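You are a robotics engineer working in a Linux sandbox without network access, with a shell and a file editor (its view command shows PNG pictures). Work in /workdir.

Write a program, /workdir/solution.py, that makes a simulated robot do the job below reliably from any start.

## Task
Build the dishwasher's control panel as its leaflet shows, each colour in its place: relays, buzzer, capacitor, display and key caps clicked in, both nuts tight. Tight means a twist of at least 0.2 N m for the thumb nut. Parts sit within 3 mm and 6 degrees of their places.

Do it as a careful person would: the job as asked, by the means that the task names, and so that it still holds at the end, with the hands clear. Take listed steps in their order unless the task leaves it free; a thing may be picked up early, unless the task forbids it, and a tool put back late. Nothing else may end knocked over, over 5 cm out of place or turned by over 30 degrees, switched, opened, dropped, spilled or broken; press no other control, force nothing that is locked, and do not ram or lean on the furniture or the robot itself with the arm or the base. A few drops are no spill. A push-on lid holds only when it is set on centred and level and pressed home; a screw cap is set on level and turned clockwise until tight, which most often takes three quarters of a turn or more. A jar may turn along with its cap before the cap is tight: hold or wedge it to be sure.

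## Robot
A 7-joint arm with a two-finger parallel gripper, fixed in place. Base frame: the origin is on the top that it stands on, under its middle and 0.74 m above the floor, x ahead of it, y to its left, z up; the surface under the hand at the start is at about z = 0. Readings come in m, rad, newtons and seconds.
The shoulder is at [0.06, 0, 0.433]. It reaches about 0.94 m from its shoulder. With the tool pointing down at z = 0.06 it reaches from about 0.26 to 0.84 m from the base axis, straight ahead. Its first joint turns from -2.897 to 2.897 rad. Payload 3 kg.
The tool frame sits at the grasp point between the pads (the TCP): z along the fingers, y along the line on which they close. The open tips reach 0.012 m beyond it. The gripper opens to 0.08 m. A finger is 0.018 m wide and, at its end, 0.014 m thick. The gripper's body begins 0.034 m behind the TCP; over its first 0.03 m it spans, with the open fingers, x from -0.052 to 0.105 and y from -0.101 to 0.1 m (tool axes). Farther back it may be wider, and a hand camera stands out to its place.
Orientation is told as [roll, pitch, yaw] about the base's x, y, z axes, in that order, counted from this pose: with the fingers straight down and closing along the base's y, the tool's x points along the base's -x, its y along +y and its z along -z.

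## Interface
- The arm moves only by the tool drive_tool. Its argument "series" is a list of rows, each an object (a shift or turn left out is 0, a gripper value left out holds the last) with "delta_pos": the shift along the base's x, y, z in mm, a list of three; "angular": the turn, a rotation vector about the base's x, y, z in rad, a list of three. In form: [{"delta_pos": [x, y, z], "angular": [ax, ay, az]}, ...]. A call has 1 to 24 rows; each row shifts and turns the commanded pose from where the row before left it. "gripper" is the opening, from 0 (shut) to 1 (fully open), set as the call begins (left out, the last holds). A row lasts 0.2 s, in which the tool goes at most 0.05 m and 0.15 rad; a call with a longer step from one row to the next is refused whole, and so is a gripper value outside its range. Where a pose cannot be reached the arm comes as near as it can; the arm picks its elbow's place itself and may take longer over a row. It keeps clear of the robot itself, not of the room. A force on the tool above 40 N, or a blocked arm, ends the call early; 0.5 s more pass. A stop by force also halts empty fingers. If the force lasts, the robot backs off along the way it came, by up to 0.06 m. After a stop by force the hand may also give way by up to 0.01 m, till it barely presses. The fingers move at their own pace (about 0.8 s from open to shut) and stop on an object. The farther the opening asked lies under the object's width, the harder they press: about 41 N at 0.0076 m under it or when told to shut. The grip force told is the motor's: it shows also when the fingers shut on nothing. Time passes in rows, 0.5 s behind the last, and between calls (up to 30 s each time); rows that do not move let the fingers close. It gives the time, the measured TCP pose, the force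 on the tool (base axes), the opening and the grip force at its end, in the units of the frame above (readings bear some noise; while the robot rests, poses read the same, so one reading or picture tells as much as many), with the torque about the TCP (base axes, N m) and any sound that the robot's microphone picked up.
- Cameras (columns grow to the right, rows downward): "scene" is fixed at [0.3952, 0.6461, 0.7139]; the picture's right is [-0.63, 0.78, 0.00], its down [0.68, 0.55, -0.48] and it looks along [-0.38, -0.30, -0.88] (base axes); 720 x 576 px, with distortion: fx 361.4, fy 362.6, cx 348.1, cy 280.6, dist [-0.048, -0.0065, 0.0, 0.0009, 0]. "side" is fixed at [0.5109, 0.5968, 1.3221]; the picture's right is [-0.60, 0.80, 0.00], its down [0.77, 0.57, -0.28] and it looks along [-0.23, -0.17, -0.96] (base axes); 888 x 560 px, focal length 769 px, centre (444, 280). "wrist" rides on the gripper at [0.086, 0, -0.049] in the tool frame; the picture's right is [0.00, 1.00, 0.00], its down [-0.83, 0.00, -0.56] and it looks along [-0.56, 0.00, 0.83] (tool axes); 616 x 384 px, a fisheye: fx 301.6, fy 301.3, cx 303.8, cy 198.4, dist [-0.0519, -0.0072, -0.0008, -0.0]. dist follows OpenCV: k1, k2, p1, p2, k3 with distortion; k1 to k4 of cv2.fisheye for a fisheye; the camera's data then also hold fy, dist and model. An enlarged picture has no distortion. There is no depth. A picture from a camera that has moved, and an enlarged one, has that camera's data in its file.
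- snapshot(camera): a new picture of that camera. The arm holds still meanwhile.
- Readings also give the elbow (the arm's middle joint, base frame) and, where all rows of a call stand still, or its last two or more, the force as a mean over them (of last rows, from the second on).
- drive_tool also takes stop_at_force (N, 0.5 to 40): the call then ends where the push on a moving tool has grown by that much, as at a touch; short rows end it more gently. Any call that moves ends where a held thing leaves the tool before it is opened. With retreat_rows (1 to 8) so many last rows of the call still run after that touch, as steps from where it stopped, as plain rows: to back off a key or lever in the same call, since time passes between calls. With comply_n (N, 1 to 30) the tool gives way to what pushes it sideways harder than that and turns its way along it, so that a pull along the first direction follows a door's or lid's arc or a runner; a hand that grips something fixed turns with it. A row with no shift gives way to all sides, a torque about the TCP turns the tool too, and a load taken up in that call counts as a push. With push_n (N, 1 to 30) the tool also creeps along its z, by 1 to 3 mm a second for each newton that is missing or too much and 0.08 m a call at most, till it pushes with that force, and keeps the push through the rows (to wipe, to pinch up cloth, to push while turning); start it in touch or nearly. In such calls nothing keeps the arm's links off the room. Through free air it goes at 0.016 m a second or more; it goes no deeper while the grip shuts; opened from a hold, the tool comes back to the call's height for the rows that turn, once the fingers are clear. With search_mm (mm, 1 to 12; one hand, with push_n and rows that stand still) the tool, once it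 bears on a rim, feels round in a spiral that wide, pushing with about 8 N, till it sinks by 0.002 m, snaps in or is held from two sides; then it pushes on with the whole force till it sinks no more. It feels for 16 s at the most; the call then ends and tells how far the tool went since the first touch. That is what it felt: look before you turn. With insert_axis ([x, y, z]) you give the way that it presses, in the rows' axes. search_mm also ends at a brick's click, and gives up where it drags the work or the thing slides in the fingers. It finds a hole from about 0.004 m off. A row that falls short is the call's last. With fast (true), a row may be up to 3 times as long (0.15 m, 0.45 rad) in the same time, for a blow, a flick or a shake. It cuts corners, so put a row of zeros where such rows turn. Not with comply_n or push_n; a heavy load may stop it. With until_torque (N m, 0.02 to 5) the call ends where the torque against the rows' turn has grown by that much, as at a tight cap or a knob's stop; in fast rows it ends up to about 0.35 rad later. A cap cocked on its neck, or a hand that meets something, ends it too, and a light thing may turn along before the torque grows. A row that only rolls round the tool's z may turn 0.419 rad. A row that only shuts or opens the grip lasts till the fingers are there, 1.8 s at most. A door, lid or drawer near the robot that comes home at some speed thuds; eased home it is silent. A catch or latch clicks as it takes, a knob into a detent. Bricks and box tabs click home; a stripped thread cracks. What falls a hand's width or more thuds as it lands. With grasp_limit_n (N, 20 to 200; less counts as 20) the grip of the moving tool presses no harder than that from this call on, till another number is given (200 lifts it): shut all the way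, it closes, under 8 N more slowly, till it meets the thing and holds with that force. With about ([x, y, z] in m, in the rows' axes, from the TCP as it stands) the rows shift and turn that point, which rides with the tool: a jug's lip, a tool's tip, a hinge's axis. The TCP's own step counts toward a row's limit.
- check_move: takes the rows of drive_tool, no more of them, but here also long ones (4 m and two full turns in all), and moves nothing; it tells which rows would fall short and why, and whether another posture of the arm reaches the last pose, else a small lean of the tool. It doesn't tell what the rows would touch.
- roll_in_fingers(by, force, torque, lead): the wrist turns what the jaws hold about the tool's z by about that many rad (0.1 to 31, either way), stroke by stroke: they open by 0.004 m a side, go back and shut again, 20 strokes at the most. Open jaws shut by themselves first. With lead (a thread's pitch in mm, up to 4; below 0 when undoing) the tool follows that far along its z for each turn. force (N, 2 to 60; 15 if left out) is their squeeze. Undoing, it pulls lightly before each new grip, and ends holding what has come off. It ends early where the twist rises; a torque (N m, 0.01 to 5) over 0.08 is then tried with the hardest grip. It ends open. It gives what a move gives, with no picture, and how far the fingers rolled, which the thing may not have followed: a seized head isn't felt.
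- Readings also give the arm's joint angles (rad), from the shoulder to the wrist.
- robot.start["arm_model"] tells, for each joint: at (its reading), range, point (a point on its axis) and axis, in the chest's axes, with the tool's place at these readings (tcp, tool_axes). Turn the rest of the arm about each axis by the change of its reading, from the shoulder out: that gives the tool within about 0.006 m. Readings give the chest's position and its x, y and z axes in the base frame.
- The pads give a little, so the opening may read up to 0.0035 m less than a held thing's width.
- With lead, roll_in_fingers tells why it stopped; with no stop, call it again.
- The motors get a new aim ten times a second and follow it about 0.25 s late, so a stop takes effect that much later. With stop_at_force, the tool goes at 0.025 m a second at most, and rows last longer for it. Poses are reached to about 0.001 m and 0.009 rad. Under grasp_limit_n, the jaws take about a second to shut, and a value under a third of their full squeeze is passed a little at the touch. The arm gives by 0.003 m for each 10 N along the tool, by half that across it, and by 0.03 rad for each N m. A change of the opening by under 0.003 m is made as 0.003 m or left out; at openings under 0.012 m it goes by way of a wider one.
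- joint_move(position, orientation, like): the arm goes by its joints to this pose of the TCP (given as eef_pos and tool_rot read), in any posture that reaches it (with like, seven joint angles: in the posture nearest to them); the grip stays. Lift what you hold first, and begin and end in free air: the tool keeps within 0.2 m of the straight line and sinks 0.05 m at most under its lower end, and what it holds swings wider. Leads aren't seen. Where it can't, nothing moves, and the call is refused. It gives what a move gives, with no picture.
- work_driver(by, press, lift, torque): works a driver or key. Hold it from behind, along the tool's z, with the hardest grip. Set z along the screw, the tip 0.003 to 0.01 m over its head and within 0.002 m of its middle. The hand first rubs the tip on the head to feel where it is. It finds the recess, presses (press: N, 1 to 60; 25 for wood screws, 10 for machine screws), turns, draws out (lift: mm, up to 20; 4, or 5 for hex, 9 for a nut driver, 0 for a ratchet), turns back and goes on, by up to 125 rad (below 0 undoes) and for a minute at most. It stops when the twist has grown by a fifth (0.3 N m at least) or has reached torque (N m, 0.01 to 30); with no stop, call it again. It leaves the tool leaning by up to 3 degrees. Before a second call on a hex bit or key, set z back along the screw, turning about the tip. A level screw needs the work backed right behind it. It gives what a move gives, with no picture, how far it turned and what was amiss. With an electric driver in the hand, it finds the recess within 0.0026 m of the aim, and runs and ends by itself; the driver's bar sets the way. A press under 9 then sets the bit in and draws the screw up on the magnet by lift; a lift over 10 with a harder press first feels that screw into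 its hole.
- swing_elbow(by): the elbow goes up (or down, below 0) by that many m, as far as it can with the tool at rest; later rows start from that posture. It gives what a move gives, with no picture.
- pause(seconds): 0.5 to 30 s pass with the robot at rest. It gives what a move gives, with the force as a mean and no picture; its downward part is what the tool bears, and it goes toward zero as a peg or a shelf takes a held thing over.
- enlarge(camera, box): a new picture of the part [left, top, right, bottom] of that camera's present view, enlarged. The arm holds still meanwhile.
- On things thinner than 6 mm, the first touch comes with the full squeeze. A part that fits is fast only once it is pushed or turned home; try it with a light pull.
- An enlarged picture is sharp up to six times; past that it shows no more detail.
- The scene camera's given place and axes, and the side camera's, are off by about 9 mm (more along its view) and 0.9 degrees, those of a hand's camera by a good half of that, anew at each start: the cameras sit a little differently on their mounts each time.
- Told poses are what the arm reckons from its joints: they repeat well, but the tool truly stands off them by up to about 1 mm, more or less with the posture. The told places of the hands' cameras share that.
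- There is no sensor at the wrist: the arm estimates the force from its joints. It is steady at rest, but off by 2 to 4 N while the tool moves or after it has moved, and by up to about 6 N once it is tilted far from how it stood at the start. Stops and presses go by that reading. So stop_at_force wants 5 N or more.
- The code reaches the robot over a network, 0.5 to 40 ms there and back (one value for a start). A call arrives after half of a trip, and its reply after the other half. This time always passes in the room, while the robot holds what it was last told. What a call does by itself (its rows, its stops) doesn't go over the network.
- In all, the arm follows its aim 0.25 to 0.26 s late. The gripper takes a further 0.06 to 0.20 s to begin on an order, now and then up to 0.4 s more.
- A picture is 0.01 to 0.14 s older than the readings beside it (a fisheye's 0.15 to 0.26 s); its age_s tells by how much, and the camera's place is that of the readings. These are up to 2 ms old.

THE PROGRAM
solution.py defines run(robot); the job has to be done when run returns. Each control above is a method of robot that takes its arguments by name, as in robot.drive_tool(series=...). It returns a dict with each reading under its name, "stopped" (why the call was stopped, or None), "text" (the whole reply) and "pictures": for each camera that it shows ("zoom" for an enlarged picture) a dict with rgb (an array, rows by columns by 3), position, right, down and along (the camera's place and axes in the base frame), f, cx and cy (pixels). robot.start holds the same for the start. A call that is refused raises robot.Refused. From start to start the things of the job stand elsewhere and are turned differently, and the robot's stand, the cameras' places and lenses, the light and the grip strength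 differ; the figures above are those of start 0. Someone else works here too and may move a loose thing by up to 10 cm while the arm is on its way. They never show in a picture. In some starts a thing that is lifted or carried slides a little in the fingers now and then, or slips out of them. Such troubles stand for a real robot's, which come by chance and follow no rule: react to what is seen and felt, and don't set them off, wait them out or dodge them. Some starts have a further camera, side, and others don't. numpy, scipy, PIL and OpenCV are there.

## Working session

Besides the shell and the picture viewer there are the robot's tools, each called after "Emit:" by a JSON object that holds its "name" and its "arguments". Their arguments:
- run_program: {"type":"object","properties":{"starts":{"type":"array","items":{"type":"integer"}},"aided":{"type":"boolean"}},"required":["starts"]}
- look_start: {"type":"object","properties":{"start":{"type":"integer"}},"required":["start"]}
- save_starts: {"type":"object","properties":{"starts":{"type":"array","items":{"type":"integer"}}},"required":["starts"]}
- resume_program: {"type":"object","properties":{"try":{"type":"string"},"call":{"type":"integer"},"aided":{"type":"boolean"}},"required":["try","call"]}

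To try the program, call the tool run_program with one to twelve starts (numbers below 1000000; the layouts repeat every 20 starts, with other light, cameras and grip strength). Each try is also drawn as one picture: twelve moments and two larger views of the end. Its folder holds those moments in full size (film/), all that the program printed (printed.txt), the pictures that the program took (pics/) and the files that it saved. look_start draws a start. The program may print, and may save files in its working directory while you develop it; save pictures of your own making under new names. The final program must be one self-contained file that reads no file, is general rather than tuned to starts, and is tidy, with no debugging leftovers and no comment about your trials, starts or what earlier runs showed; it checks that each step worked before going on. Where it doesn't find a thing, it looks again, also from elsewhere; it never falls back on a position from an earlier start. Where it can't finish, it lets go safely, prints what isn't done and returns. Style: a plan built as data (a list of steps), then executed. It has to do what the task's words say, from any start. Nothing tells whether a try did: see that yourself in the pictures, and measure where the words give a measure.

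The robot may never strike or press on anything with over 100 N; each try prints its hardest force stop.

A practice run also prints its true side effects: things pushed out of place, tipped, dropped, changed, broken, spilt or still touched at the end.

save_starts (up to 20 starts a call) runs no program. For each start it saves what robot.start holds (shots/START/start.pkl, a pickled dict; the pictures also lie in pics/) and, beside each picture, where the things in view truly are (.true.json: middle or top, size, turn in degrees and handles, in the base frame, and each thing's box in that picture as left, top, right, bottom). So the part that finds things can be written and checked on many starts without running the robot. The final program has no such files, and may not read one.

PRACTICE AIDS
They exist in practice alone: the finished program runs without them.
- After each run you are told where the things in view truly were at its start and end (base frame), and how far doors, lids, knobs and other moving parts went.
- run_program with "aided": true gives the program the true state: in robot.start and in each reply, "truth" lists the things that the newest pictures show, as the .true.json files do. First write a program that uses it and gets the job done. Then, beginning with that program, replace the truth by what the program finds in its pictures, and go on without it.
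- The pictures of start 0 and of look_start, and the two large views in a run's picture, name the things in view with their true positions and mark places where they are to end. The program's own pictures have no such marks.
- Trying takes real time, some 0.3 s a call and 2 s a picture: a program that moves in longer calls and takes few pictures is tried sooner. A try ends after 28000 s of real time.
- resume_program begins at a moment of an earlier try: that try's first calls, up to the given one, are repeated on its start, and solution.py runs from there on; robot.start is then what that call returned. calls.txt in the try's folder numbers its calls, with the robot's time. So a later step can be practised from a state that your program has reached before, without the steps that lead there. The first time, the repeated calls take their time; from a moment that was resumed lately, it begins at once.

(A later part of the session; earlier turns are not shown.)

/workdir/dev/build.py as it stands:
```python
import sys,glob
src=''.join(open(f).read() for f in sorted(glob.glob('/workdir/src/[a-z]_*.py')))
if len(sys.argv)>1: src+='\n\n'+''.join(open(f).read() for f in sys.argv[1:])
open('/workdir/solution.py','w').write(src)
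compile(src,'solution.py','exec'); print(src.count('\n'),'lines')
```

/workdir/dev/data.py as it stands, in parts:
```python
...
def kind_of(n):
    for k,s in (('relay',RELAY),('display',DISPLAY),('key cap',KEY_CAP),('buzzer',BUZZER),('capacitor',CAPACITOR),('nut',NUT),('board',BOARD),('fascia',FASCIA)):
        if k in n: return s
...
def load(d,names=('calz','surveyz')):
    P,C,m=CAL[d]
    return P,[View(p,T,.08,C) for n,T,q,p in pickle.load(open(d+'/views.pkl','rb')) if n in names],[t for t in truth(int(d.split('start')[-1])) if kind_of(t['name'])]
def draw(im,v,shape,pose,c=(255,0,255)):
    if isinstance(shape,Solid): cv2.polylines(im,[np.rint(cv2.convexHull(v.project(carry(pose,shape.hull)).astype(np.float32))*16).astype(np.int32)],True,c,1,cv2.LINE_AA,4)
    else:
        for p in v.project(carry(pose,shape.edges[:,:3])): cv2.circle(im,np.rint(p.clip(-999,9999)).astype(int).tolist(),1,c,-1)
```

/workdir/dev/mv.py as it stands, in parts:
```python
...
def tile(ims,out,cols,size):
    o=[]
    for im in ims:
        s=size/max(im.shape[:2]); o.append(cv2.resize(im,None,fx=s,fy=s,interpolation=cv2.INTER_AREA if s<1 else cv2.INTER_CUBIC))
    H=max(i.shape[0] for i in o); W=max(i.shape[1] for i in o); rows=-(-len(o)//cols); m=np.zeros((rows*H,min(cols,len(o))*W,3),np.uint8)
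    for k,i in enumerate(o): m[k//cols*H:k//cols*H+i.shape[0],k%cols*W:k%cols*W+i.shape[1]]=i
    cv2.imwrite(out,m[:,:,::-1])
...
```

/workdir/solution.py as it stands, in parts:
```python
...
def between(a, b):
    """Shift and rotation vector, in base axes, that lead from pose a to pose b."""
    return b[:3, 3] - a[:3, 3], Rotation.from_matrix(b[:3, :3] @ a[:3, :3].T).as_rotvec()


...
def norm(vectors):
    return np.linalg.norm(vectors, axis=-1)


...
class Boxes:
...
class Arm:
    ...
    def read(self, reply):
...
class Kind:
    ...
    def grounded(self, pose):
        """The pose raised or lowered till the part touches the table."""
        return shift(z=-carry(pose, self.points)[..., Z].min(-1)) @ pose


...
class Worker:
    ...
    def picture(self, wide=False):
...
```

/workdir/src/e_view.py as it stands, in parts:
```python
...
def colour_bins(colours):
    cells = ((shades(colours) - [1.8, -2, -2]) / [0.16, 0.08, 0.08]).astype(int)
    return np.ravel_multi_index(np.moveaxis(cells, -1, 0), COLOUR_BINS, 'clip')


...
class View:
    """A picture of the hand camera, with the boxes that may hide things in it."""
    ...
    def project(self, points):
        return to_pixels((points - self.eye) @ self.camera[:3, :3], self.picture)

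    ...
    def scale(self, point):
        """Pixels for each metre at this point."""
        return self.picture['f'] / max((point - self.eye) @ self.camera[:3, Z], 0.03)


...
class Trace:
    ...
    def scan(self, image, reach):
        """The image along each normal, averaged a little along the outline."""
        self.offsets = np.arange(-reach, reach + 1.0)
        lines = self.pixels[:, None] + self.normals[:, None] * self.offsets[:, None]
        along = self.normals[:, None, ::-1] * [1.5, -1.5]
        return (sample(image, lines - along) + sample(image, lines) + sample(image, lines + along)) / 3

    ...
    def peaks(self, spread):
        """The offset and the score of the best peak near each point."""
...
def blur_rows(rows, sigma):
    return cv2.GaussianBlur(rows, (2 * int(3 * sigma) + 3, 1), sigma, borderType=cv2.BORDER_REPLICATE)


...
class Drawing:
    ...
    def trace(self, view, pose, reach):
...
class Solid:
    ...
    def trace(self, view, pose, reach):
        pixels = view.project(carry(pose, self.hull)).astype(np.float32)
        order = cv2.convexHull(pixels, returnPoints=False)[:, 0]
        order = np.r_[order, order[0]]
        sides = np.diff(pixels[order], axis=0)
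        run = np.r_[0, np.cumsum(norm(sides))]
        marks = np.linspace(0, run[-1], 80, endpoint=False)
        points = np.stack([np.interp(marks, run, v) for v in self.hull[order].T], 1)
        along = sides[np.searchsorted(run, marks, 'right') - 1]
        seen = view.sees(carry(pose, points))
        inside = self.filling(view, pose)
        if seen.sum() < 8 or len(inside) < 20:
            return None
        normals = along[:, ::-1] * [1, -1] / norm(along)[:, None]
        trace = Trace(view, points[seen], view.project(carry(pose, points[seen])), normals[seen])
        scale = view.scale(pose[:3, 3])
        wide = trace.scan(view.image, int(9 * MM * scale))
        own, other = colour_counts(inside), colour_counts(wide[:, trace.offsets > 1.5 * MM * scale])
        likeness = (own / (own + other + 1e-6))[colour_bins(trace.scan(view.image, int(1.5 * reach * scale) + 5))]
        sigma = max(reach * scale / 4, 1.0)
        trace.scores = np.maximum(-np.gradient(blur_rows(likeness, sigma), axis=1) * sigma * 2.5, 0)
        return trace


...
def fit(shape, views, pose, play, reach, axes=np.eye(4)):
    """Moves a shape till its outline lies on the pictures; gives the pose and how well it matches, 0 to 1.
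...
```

```bash
cd /workdir && cut -c1-260 runs/016_start6/log.txt | head -70
```

```text
c33  survey [243.1 349.1  -0.3] -90.1 [ 0.9  7.2 -0.4]mm [-0.2 -0.3  0.1]deg [] 52s
c38 #1 refit circuit board 0.7335 [ 0.2  0.1 -0.1]mm [-0.   0.  -0.1]deg
c42  grip circuit board 0.0276 0.028 [-0.5  0.1  0.5]mm [ 0.1  0.1 -0.1]deg
c50 #2 in hand circuit board 0.7097 [1.3 0.  0.3]mm [-0.2 -0.   0.1]deg
c50 #3 target circuit board 0 [0. 0. 0.]mm [0. 0. 0.]deg
c52  low  [-0.3  0.3 47.8]mm [-0.2  0.1 -0.1]deg
c53  down  [ 0.3 -0.1  2.1]mm [ 0.2  0.1 -0.1]deg [-0.4  0.5 -0.9]
c57 #4 seated circuit board 0.7199 [0.2 0.1 0.5]mm [ 0.2  0.1 -0.1]deg
c65 #5 refit black relay 0.3965 [-0.3  0.4 -0.3]mm [-0.   0.   3.3]deg
c75 #6 refit black relay 0.5157 [-0.3 -0.6 -0.2]mm [-0.  -0.  -3.9]deg
c79  grip black relay 0.0191 0.02 [-0.2 -0.2 -0.2]mm [-0.2  0.1  0.1]deg
c87 #7 in hand black relay 0.822 [-1.8 -0.7 -0. ]mm [ 0.1  1.1 -0.1]deg
c87 #8 target black relay 0.6891 [-0.5  0.2 -0.1]mm [-0.  0. -0.]deg
c89  down 0  [-0.   0.3  1. ]mm [-0.1 -0.1 -0.1]deg [ 1.3 -0.8 -0.2] False
c90  STOP drive_tool stopped in row 3: it sank and bears again, or is held from two sides; the comman [-0.4  1.2  1.6]
c90  feel ft_force: [-0.4, 1.2, 1.6] | mean force: [-0.03, -2.54, 8.72] | wrist_torque: [-0.33, -0.21, -0.04] | joints allow a turn about the tool's z of: [1.745, -5.411] | the tool went since the first touch: [0.0014, -0.0017, -0.0011] | heard: snap | stopped
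c90  down [ 1.1 -1.2 -3.3]mm [0.1 0.9 0.3]deg
c94 #9 seated black relay 0.7454 [ 0.  -0.8 -1.8]mm [ 0.4  0.1 -0.1]deg
c99 #10 refit blue relay 0.4805 [ 0.4 -0.9 -0.5]mm [ 0.  -0.   1.3]deg
c107 #11 refit blue relay 0.4829 [ 0.4 -0.5 -0.5]mm [ 0.  -0.  -0.1]deg
c115 #12 refit blue relay 0.4943 [ 0.1 -0.6 -0.5]mm [ 0.  -0.   0.6]deg
c123 #13 refit blue relay 0.6854 [-0.7 -0.6 -0.5]mm [-0.   0.  -0.9]deg
c127  grip blue relay 0.0271 0.028 [-0.1  0.2  0.3]mm [ 0.1  0.2 -0.1]deg
c133 #14 in hand blue relay 0.8676 [ 0.5 -0.   0.4]mm [-0.   0.1  0. ]deg
c133 #15 target blue relay 0.7121 [ 0.7 -1.1 -0.2]mm [ 0.  -0.   0.2]deg
c135  down 0  [0.1 0.8 0.4]mm [ 0.  -0.1 -0. ]deg [0.5 0.6 0.3] False
c136  STOP drive_tool stopped in row 3: it sank and bears again, or is held from two sides; the comman [ 0.2  0.3 -1.9]
c136  feel ft_force: [0.2, 0.3, -1.9] | mean force: [0.23, -2.18, 10.17] | wrist_torque: [-0.07, -0.19, -0.04] | joints allow a turn about the tool's z of: [3.491, -4.014] | the tool went since the first touch: [-0.0006, 0.0003, -0.0008] | heard: snap | stoppe
c136  down [-0.3  0.8 -3.4]mm [-0.2  0.  -0. ]deg
c140 #16 seated blue relay 0.7903 [ 0.7  0.1 -2.4]mm [  -0.5    0.3 -180. ]deg
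c147 #17 refit orange relay 0.8778 [ 0.7 -0.5 -0. ]mm [-0.   0.  -0.5]deg
c151  grip orange relay 0.0271 0.028 [0.4 0.2 0.2]mm [-0.1  0.1  0. ]deg
c158 #18 in hand orange relay 0.9131 [-0.3 -0.1 -0.3]mm [ 0.1 -0.4 -0. ]deg
c158 #19 target orange relay 0.5316 [-0.1 -0.6 -0.1]mm [ 0.  -0.   0.1]deg
c160  down 0  [ 0.1 -0.1  0.5]mm [ 0.1 -0.1  0.3]deg [0.  2.4 0. ] False
c161  STOP drive_tool stopped in row 3: it sank and bears again, or is held from two sides; the comman [ 1.4 -1.3  2.7]
c161  feel ft_force: [1.4, -1.3, 2.7] | mean force: [0.07, -0.69, 10.43] | wrist_torque: [-0.06, -0.01, 0.11] | joints allow a turn about the tool's z of: [6.283, -0.873] | the tool went since the first touch: [-0.0002, 0.0006, -0.0009] | heard: snap | stopped
c161  down [ 0.3  0.8 -2.5]mm [-0.6 -0.2 -0.1]deg
c165 #20 seated orange relay 0.8275 [ 0.4 -1.3 -2.2]mm [0.2 0.2 0. ]deg
c172 #21 refit buzzer 0.4768 [ 0.6 -0.  -0. ]mm [ 0. -0. -0.]deg
c180 #22 refit buzzer 0.467 [ 0.2  0.1 -0. ]mm [ 0. -0. -0.]deg
c188 #23 refit buzzer 0.4429 [ 0.3 -0.1 -0.7]mm [-0.  0.  0.]deg
c196 #24 refit buzzer 0.4275 [ 0.3  0.  -0.6]mm [-0.  0.  0.]deg
c204 #25 refit buzzer 0.4321 [ 0.2 -0.2 -0.6]mm [-0.  0.  0.]deg
c212 #26 refit buzzer 0.4689 [ 0.6  0.4 -0. ]mm [ 0. -0. -0.]deg
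c220 #27 refit buzzer 0.3971 [ 0.1  0.3 -0.6]mm [-0.  0.  0.]deg
c228 #28 refit buzzer 0.4053 [-0.   0.2 -0.6]mm [-0.  0.  0.]deg
c228  PRINT Trouble: the buzzer could not be brought to its seat.
c236 #29 refit buzzer 0.4767 [ 0.4  0.1 -0. ]mm [ 0. -0. -0.]deg
c244 #30 refit buzzer 0.4111 [ 0.1  0.1 -0.6]mm [-0.  0.  0.]deg
c252 #31 refit buzzer 0.4733 [ 0.2  0.6 -0.7]mm [-0.  0.  0.]deg
c260 #32 refit buzzer 0.4197 [ 0.4  0.1 -0.6]mm [-0.  0.  0.]deg
c268 #33 refit buzzer 0.449 [ 0.4 -0.4  0. ]mm [ 0. -0. -0.]deg
c276 #34 refit buzzer 0.4106 [-0.1  0.1 -0.6]mm [-0.  0.  0.]deg
c284 #35 refit buzzer 0.5559 [ 0.5  0.6 -0.7]mm [-0.  0.  0.]deg
c288  grip buzzer 0.0202 0.02195 [-0.3  0.2  0.3]mm [ 0.1 -0.1 -0. ]deg
c295 #36 in hand buzzer 0.6653 [-2.  -0.8  1. ]mm [-0.   1.2  0. ]deg
c295 #37 target buzzer 0.7362 [-0.4 -0.4 -0.1]mm [ 0. -0.  0.]deg
c297  down 3.469e-18  [-0.2  0.3  2.1]mm [-0.   0.1  0.2]deg [ 0.4 -1.2  2.9] False
c298  STOP drive_tool stopped in row 3: it sank and bears again, or is held from two sides; the comman [-0.6 -1.1  2.5]
c298  feel ft_force: [-0.6, -1.1, 2.5] | mean force: [0.15, -1.75, 8.42] | wrist_torque: [-0.18, -0.03, -0.11] | joints allow a turn about the tool's z of: [6.283, -0.524] | the tool went since the first touch: [0.0008, -0.0015, -0.0053] | heard: snap | stoppe
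c298  down [ 0.7 -1.2 -3.4]mm [-0.7 -0.1  0.2]deg
c302 #38 seated buzzer 0.5876 [-0.  -0.4 -2.8]mm [ 0.2  0.2 -0.1]deg
c309 #39 refit capacitor 0.7319 [-1.6 -0.4 -0.1]mm [ 0.   0.  -2.4]deg
c313  grip capacitor 0.0122 0.014 [-0.4  0.4  0.7]mm [-0.1  0.1  0.1]deg
c321 #40 in hand capacitor 0.8995 [-1.9  0.3  1.8]mm [0.  6.4 0. ]deg
c322  set down capacitor  [-0.5  0.6 -0.5]mm [-0.1  0.  -0.2]deg
c331 #41 refit capacitor 0.4816 [-2.  -3.1 -0.1]mm [-0.  0.  0.]deg
c356 #42 refit red key cap 0.5878 [-0.5 -0.5 -0. ]mm [-0.   0.   0.7]deg
c360  grip red key cap 0.0191 0.02804 [0.4 0.3 0.2]mm [-0.1  0.1 -0. ]deg
```

```bash
cd /workdir && cat > dev/n.sh <<'E'
#!/bin/bash
# usage: n.sh rundir cols size n1 n2 ...
d=$1; c=$2; s=$3; shift 3; f=""; for n in "$@"; do f="$f $d/$(printf n%03d.jpg $n)"; done
python3 - $c $s $f <<'P'
import sys,cv2; sys.path.insert(0,'/workdir/dev'); from mv import tile
tile([cv2.imread(f)[:,:,::-1] for f in sys.argv[3:]],'/workdir/pics/m1.png',int(sys.argv[1]),int(sys.argv[2]))
P
E
chmod +x dev/n.sh; dev/n.sh runs/016_start6 4 450 2 5 7 8 10 21 36 38 39 40 41 42
```

```text
(no output)
```

View /workdir/pics/m1.png

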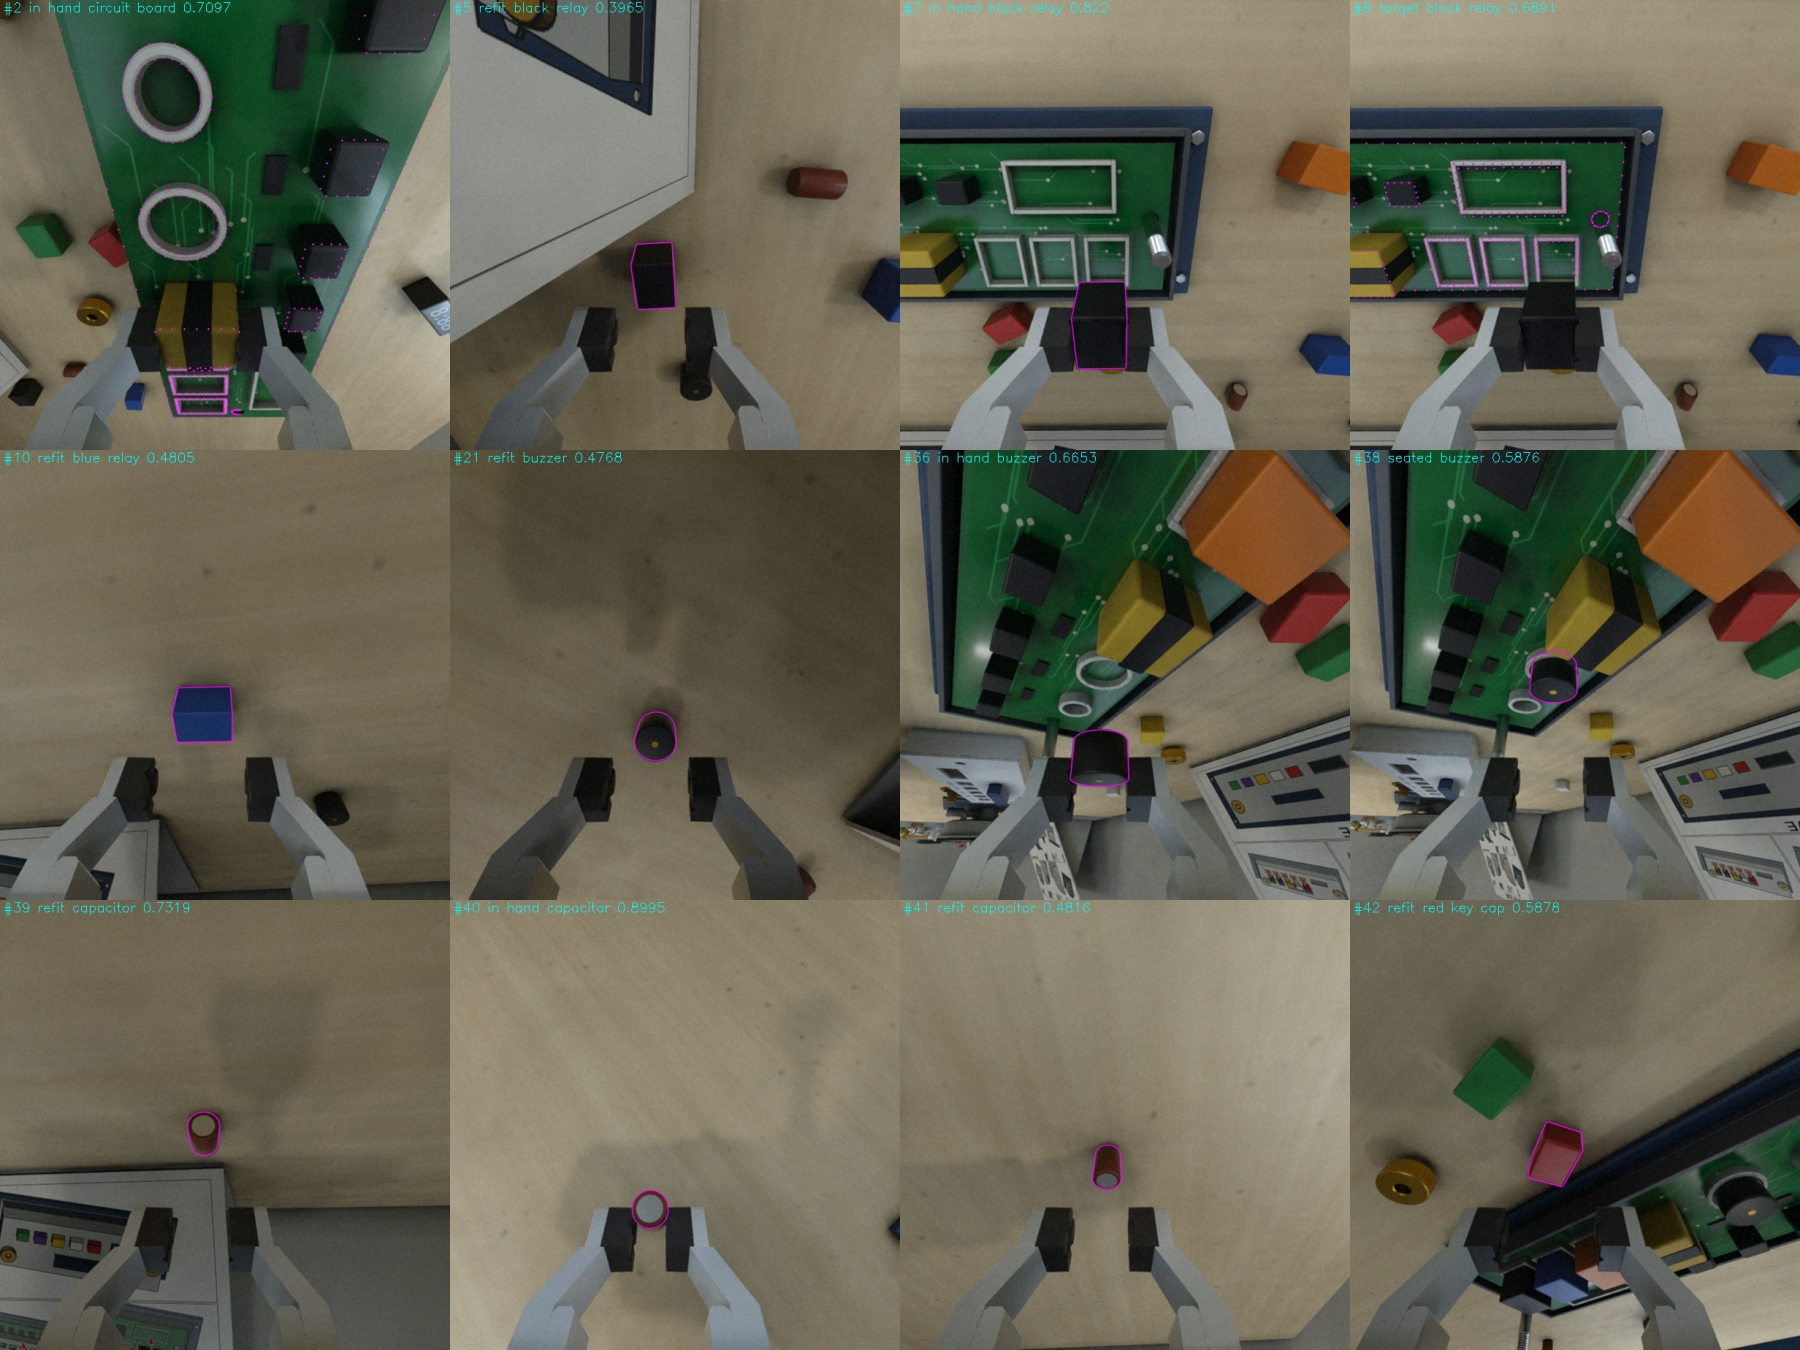

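```bash
cd /workdir && cut -c1-200 runs/016_start6/log.txt | sed -n 70,85p; tail -3 runs/016_start6/calls.txt; ls runs/016_start6/pics | wc -l; du -sh runs/016_start6; df -h . | tail -1
```

```text
c360  grip red key cap 0.0191 0.02804 [0.4 0.3 0.2]mm [-0.1  0.1 -0. ]deg
c367 #43 in hand red key cap 0.1764 [ 4.3 -2.3  2.4]mm [ 0.  -2.7 -0.2]deg
c368  set down red key cap stopped in row 11: t [ 0.   1.2 20.8]mm [0.  0.  0.1]deg
c377 #44 refit capacitor 0.06349 [ 7.9  2.7 -0.2]mm [ 0.  -0.   4.9]deg
c408  PRINT Trouble: the capacitor was not found.
c440  PRINT Trouble: the capacitor was not found.
c472  PRINT Trouble: the capacitor was not found.
c504  PRINT Trouble: the capacitor was not found.
c536  PRINT Trouble: the capacitor was not found.
c536  PRINT Not mounted: capacitor, display, fascia, left nut, right nut, red key cap, white key cap, yellow key cap, purple key cap, green key cap
534 738.6 s joint_move
535 739.6 s pause
536 739.6 s enlarge
242
125M	runs/016_start6
/dev/vda        252G  2.1G   80G   3% /
```

```bash
cd /workdir && cat >> dev/data.py <<'E'
def note_view(f):
    d=pickle.load(open(f,'rb')); v=View(d['picture'],d['tool'],d['gap'],d['correction']); v.screens=Boxes(*d['screens']); return d,v
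def kind_named(n): return kind_of(n) 
E
python3 - <<'E'
def sub(f,a,b):
    s=open(f).read(); assert a in s,(f,a); open(f,'w').write(s.replace(a,b))
sub('/workdir/src/e_view.py','''        likeness = (own / (own + other + 1e-6))[colour_bins(trace.scan(view.image, int(1.5 * reach * scale) + 5))]
        sigma = max(reach * scale / 4, 1.0)
        trace.scores = np.maximum(-np.gradient(blur_rows(likeness, sigma), axis=1) * sigma * 2.5, 0)
''','''        lines = trace.scan(view.image, int(1.5 * reach * scale) + 7)
        likeness = (own / (own + other + 1e-6))[colour_bins(lines)]
        sigma = max(reach * scale / 4, 2.5)
        leaving = np.maximum(-np.gradient(blur_rows(likeness, sigma), axis=1) * sigma * 2.5, 0)
        slope = norm(np.gradient(np.sqrt(lines), axis=1))
        sharp = blur_rows(slope / (slope + 0.15), sigma / 4) ** 2
        trace.scores = np.sqrt(leaving) * sharp / (sharp.max(1, keepdims=True) + 0.02)
''')
E
cat > dev/t9.py <<'E'
exec(open('/workdir/solution.py').read()+open('/workdir/dev/data.py').read())
ims=[]
for n in (5,6,10,13,17,21,24,39,41,42,7,14,18,36,40,9,16,38):
    d,v=note_view('/workdir/runs/016_start6/n%03d.pkl'%n); k=kind_of(d['a'][1]); p0=d['poses'][0]
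    if d['a'][0]=='refit': p,m=fit(k.shape,[v],k.grounded(p0),[.003,.003,.0003,0,0,.08],.005); p2,m2=fit(k.shape,[v],p,[.005,.005,.005,0,0,.08],.003)
    else: p,m=fit(k.shape,[v],p0,[.003,.0005,.003,.005,.08,.005],.005,v.tool); p2,m2=fit(k.shape,[v],p,[.005,.005,.005,.005,.08,.005],.003,v.tool)
    t=k.shape.trace(v,p,.0008); o,w=t.peaks(3)
    print(n,d['a'][:2],'%.2f -> %.2f %.2f'%(d['a'][2],m,m2),between(p0,p)[0]@v.tool[:3,:3]*1e3,between(p,p2)[0]@v.camera[:3,:3]*1e3,'bias %.2f'%(np.median(o)/v.scale(p[:3,3])*1e3),'w %.2f'%np.median(w))
    im=v.picture['rgb'].copy(); draw(im,v,k.shape,p); c=v.project(p[None,:3,3])[0].astype(int); ims.append(im[max(c[1]-70,0):c[1]+70,c[0]-70:c[0]+70])
tile(ims,'/workdir/pics/m1.png',6,280)
E
python3 dev/build.py && python3 dev/t9.py
```

```text
1717 lines
5 ('refit', 'black relay') 0.40 -> 0.54 0.80 [0.   0.31 0.18] [-0.24  0.63  2.89] bias -0.36 w 0.94
6 ('refit', 'black relay') 0.52 -> 0.63 0.89 [-0.62  0.2   0.08] [0.02 0.67 2.71] bias -0.24 w 0.94
10 ('refit', 'blue relay') 0.48 -> 0.81 0.98 [ 0.24 -0.    0.22] [-0.14  0.2   1.6 ] bias -0.15 w 0.95
13 ('refit', 'blue relay') 0.69 -> 0.87 0.90 [ 0.15 -0.07 -0.05] [-0.06  0.11  0.68] bias -0.08 w 0.95
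17 ('refit', 'orange relay') 0.88 -> 0.93 0.93 [-0.21 -0.06  0.14] [-0.02  0.05  0.3 ] bias -0.06 w 0.95
21 ('refit', 'buzzer') 0.48 -> 0.48 0.49 [-0.39 -0.23 -0.12] [ 0.18 -1.27 -3.26] bias -0.10 w 0.93
24 ('refit', 'buzzer') 0.43 -> 0.52 0.80 [-0.2  -0.02  0.24] [-0.15 -0.09  2.75] bias -0.36 w 0.96
39 ('refit', 'capacitor') 0.73 -> 0.63 0.69 [0.13 0.42 0.05] [-0.11 -0.14  3.1 ] bias -0.15 w 0.67
41 ('refit', 'capacitor') 0.48 -> 0.50 0.56 [-0.32  0.   -0.02] [-0.22  1.21  4.43] bias -0.13 w 0.93
42 ('refit', 'red key cap') 0.59 -> 0.79 0.79 [ 0.01 -0.17  0.08] [0.   0.06 0.64] bias -0.06 w 0.95
7 ('in hand', 'black relay') 0.82 -> 0.90 0.91 [-0.44 -0.23  0.28] [-0.07  0.04  0.32] bias -0.01 w 0.92
14 ('in hand', 'blue relay') 0.87 -> 0.95 0.95 [ 0.64  0.12 -0.58] [ 0.01 -0.02 -0.1 ] bias 0.02 w 0.95
18 ('in hand', 'orange relay') 0.91 -> 0.94 0.94 [-0.13  0.01  0.05] [0.01 0.02 0.07] bias 0.01 w 0.95
36 ('in hand', 'buzzer') 0.67 -> 0.82 0.83 [-1.05 -0.48  0.84] [-0.09  0.13  0.47] bias 0.01 w 0.81
40 ('in hand', 'capacitor') 0.90 -> 0.97 0.99 [ 0.62  0.03 -0.65] [ 0.01 -0.01 -0.01] bias 0.00 w 0.91
9 ('seated', 'black relay') 0.75 -> 0.89 0.91 [-0.86 -0.08  0.3 ] [-0.02  0.14  0.32] bias 0.01 w 0.91
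16 ('seated', 'blue relay') 0.79 -> 0.88 0.89 [0.19 0.06 0.08] [ 0.   -0.03 -0.13] bias 0.04 w 0.95
38 ('seated', 'buzzer') 0.59 -> 0.80 0.79 [-0.82 -0.17  0.58] [-0.01  0.22  0.64] bias -0.05 w 0.78
```

View /workdir/pics/m1.png

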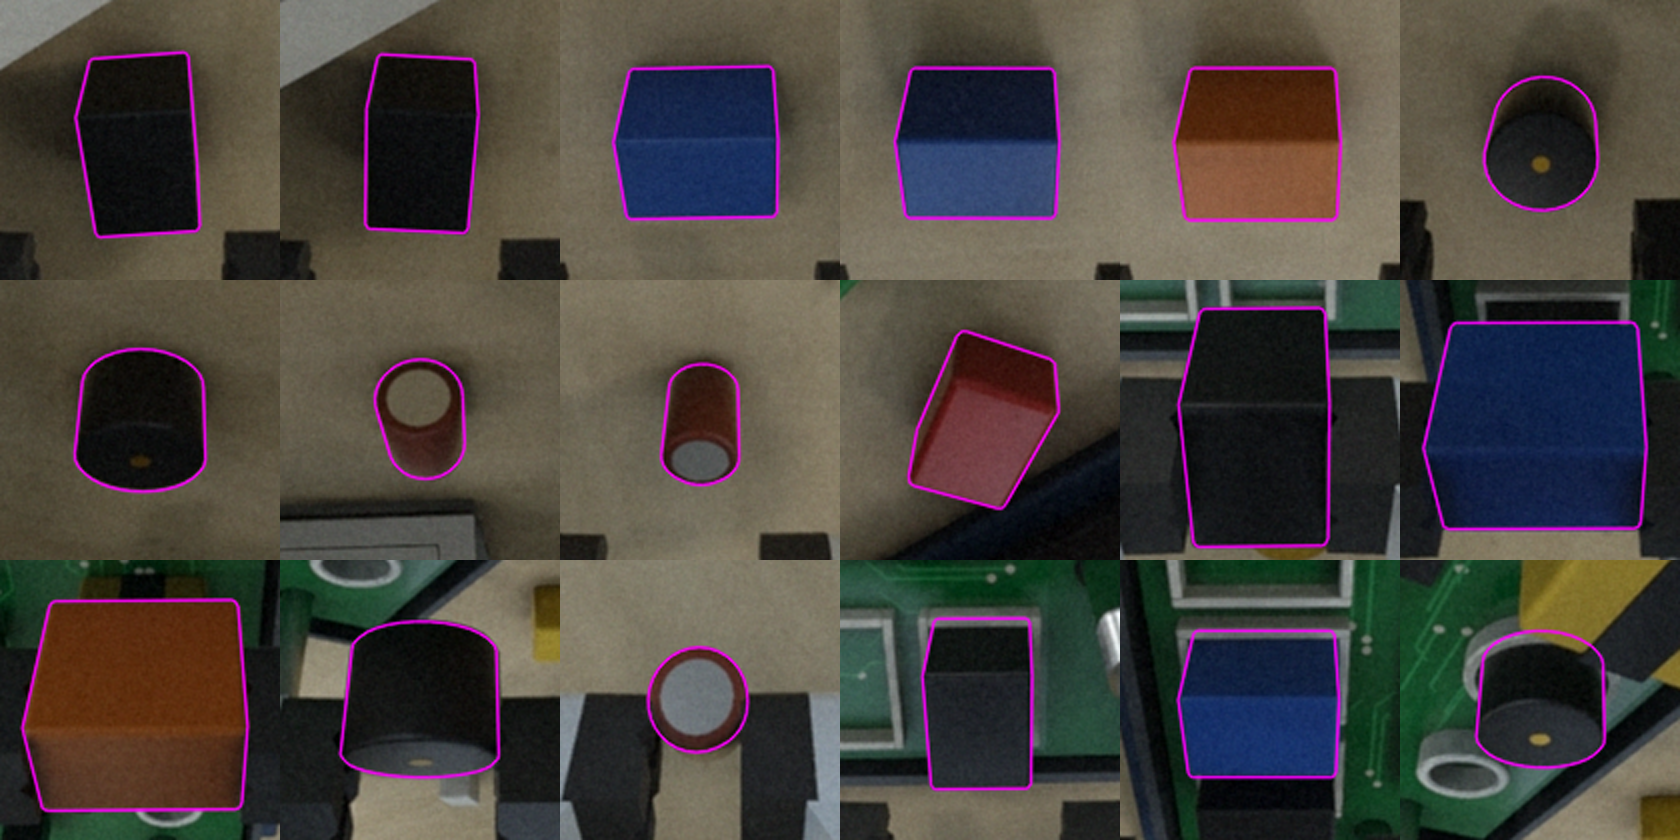

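```bash
cd /workdir && for v in "lines/12" "lines**1.5/150" "lines**2/2000" ; do sed "s|np.gradient(np.sqrt(lines), axis=1)|np.gradient($v, axis=1)|" solution.py > /tmp/sol.py; sed 's|/workdir/solution.py|/tmp/sol.py|' dev/t9.py > /tmp/t9.py; echo $v; python3 /tmp/t9.py | sed -E "s/.*-> ([0-9.]+) .*bias ([-0-9.]+).*/\1,\2/" | tr '\n' ' '; echo; done
```

```text
lines/12
0.60,-0.29 0.72,-0.21 0.86,-0.13 0.89,-0.06 0.95,-0.03 0.49,-0.11 0.60,-0.24 0.64,-0.16 0.53,-0.10 0.80,-0.05 0.90,-0.00 0.96,0.03 0.95,0.00 0.83,0.02 0.99,0.01 0.89,0.01 0.92,0.01 0.81,-0.03 
lines**1.5/150
0.68,-0.21 0.82,-0.14 0.90,-0.09 0.92,-0.03 0.96,-0.01 0.51,-0.10 0.72,-0.15 0.63,-0.07 0.56,-0.07 0.83,-0.03 0.89,-0.03 0.97,0.01 0.96,0.01 0.82,0.02 0.95,0.01 0.88,0.00 0.92,-0.01 0.80,-0.02 
lines**2/2000
0.76,-0.12 0.89,-0.05 0.94,-0.05 0.94,-0.01 0.97,0.01 0.55,-0.06 0.77,-0.10 0.63,-0.12 0.57,-0.05 0.86,-0.05 0.87,-0.01 0.98,-0.01 0.95,0.01 0.82,0.02 0.96,0.01 0.86,0.01 0.93,0.00 0.82,-0.01 
```

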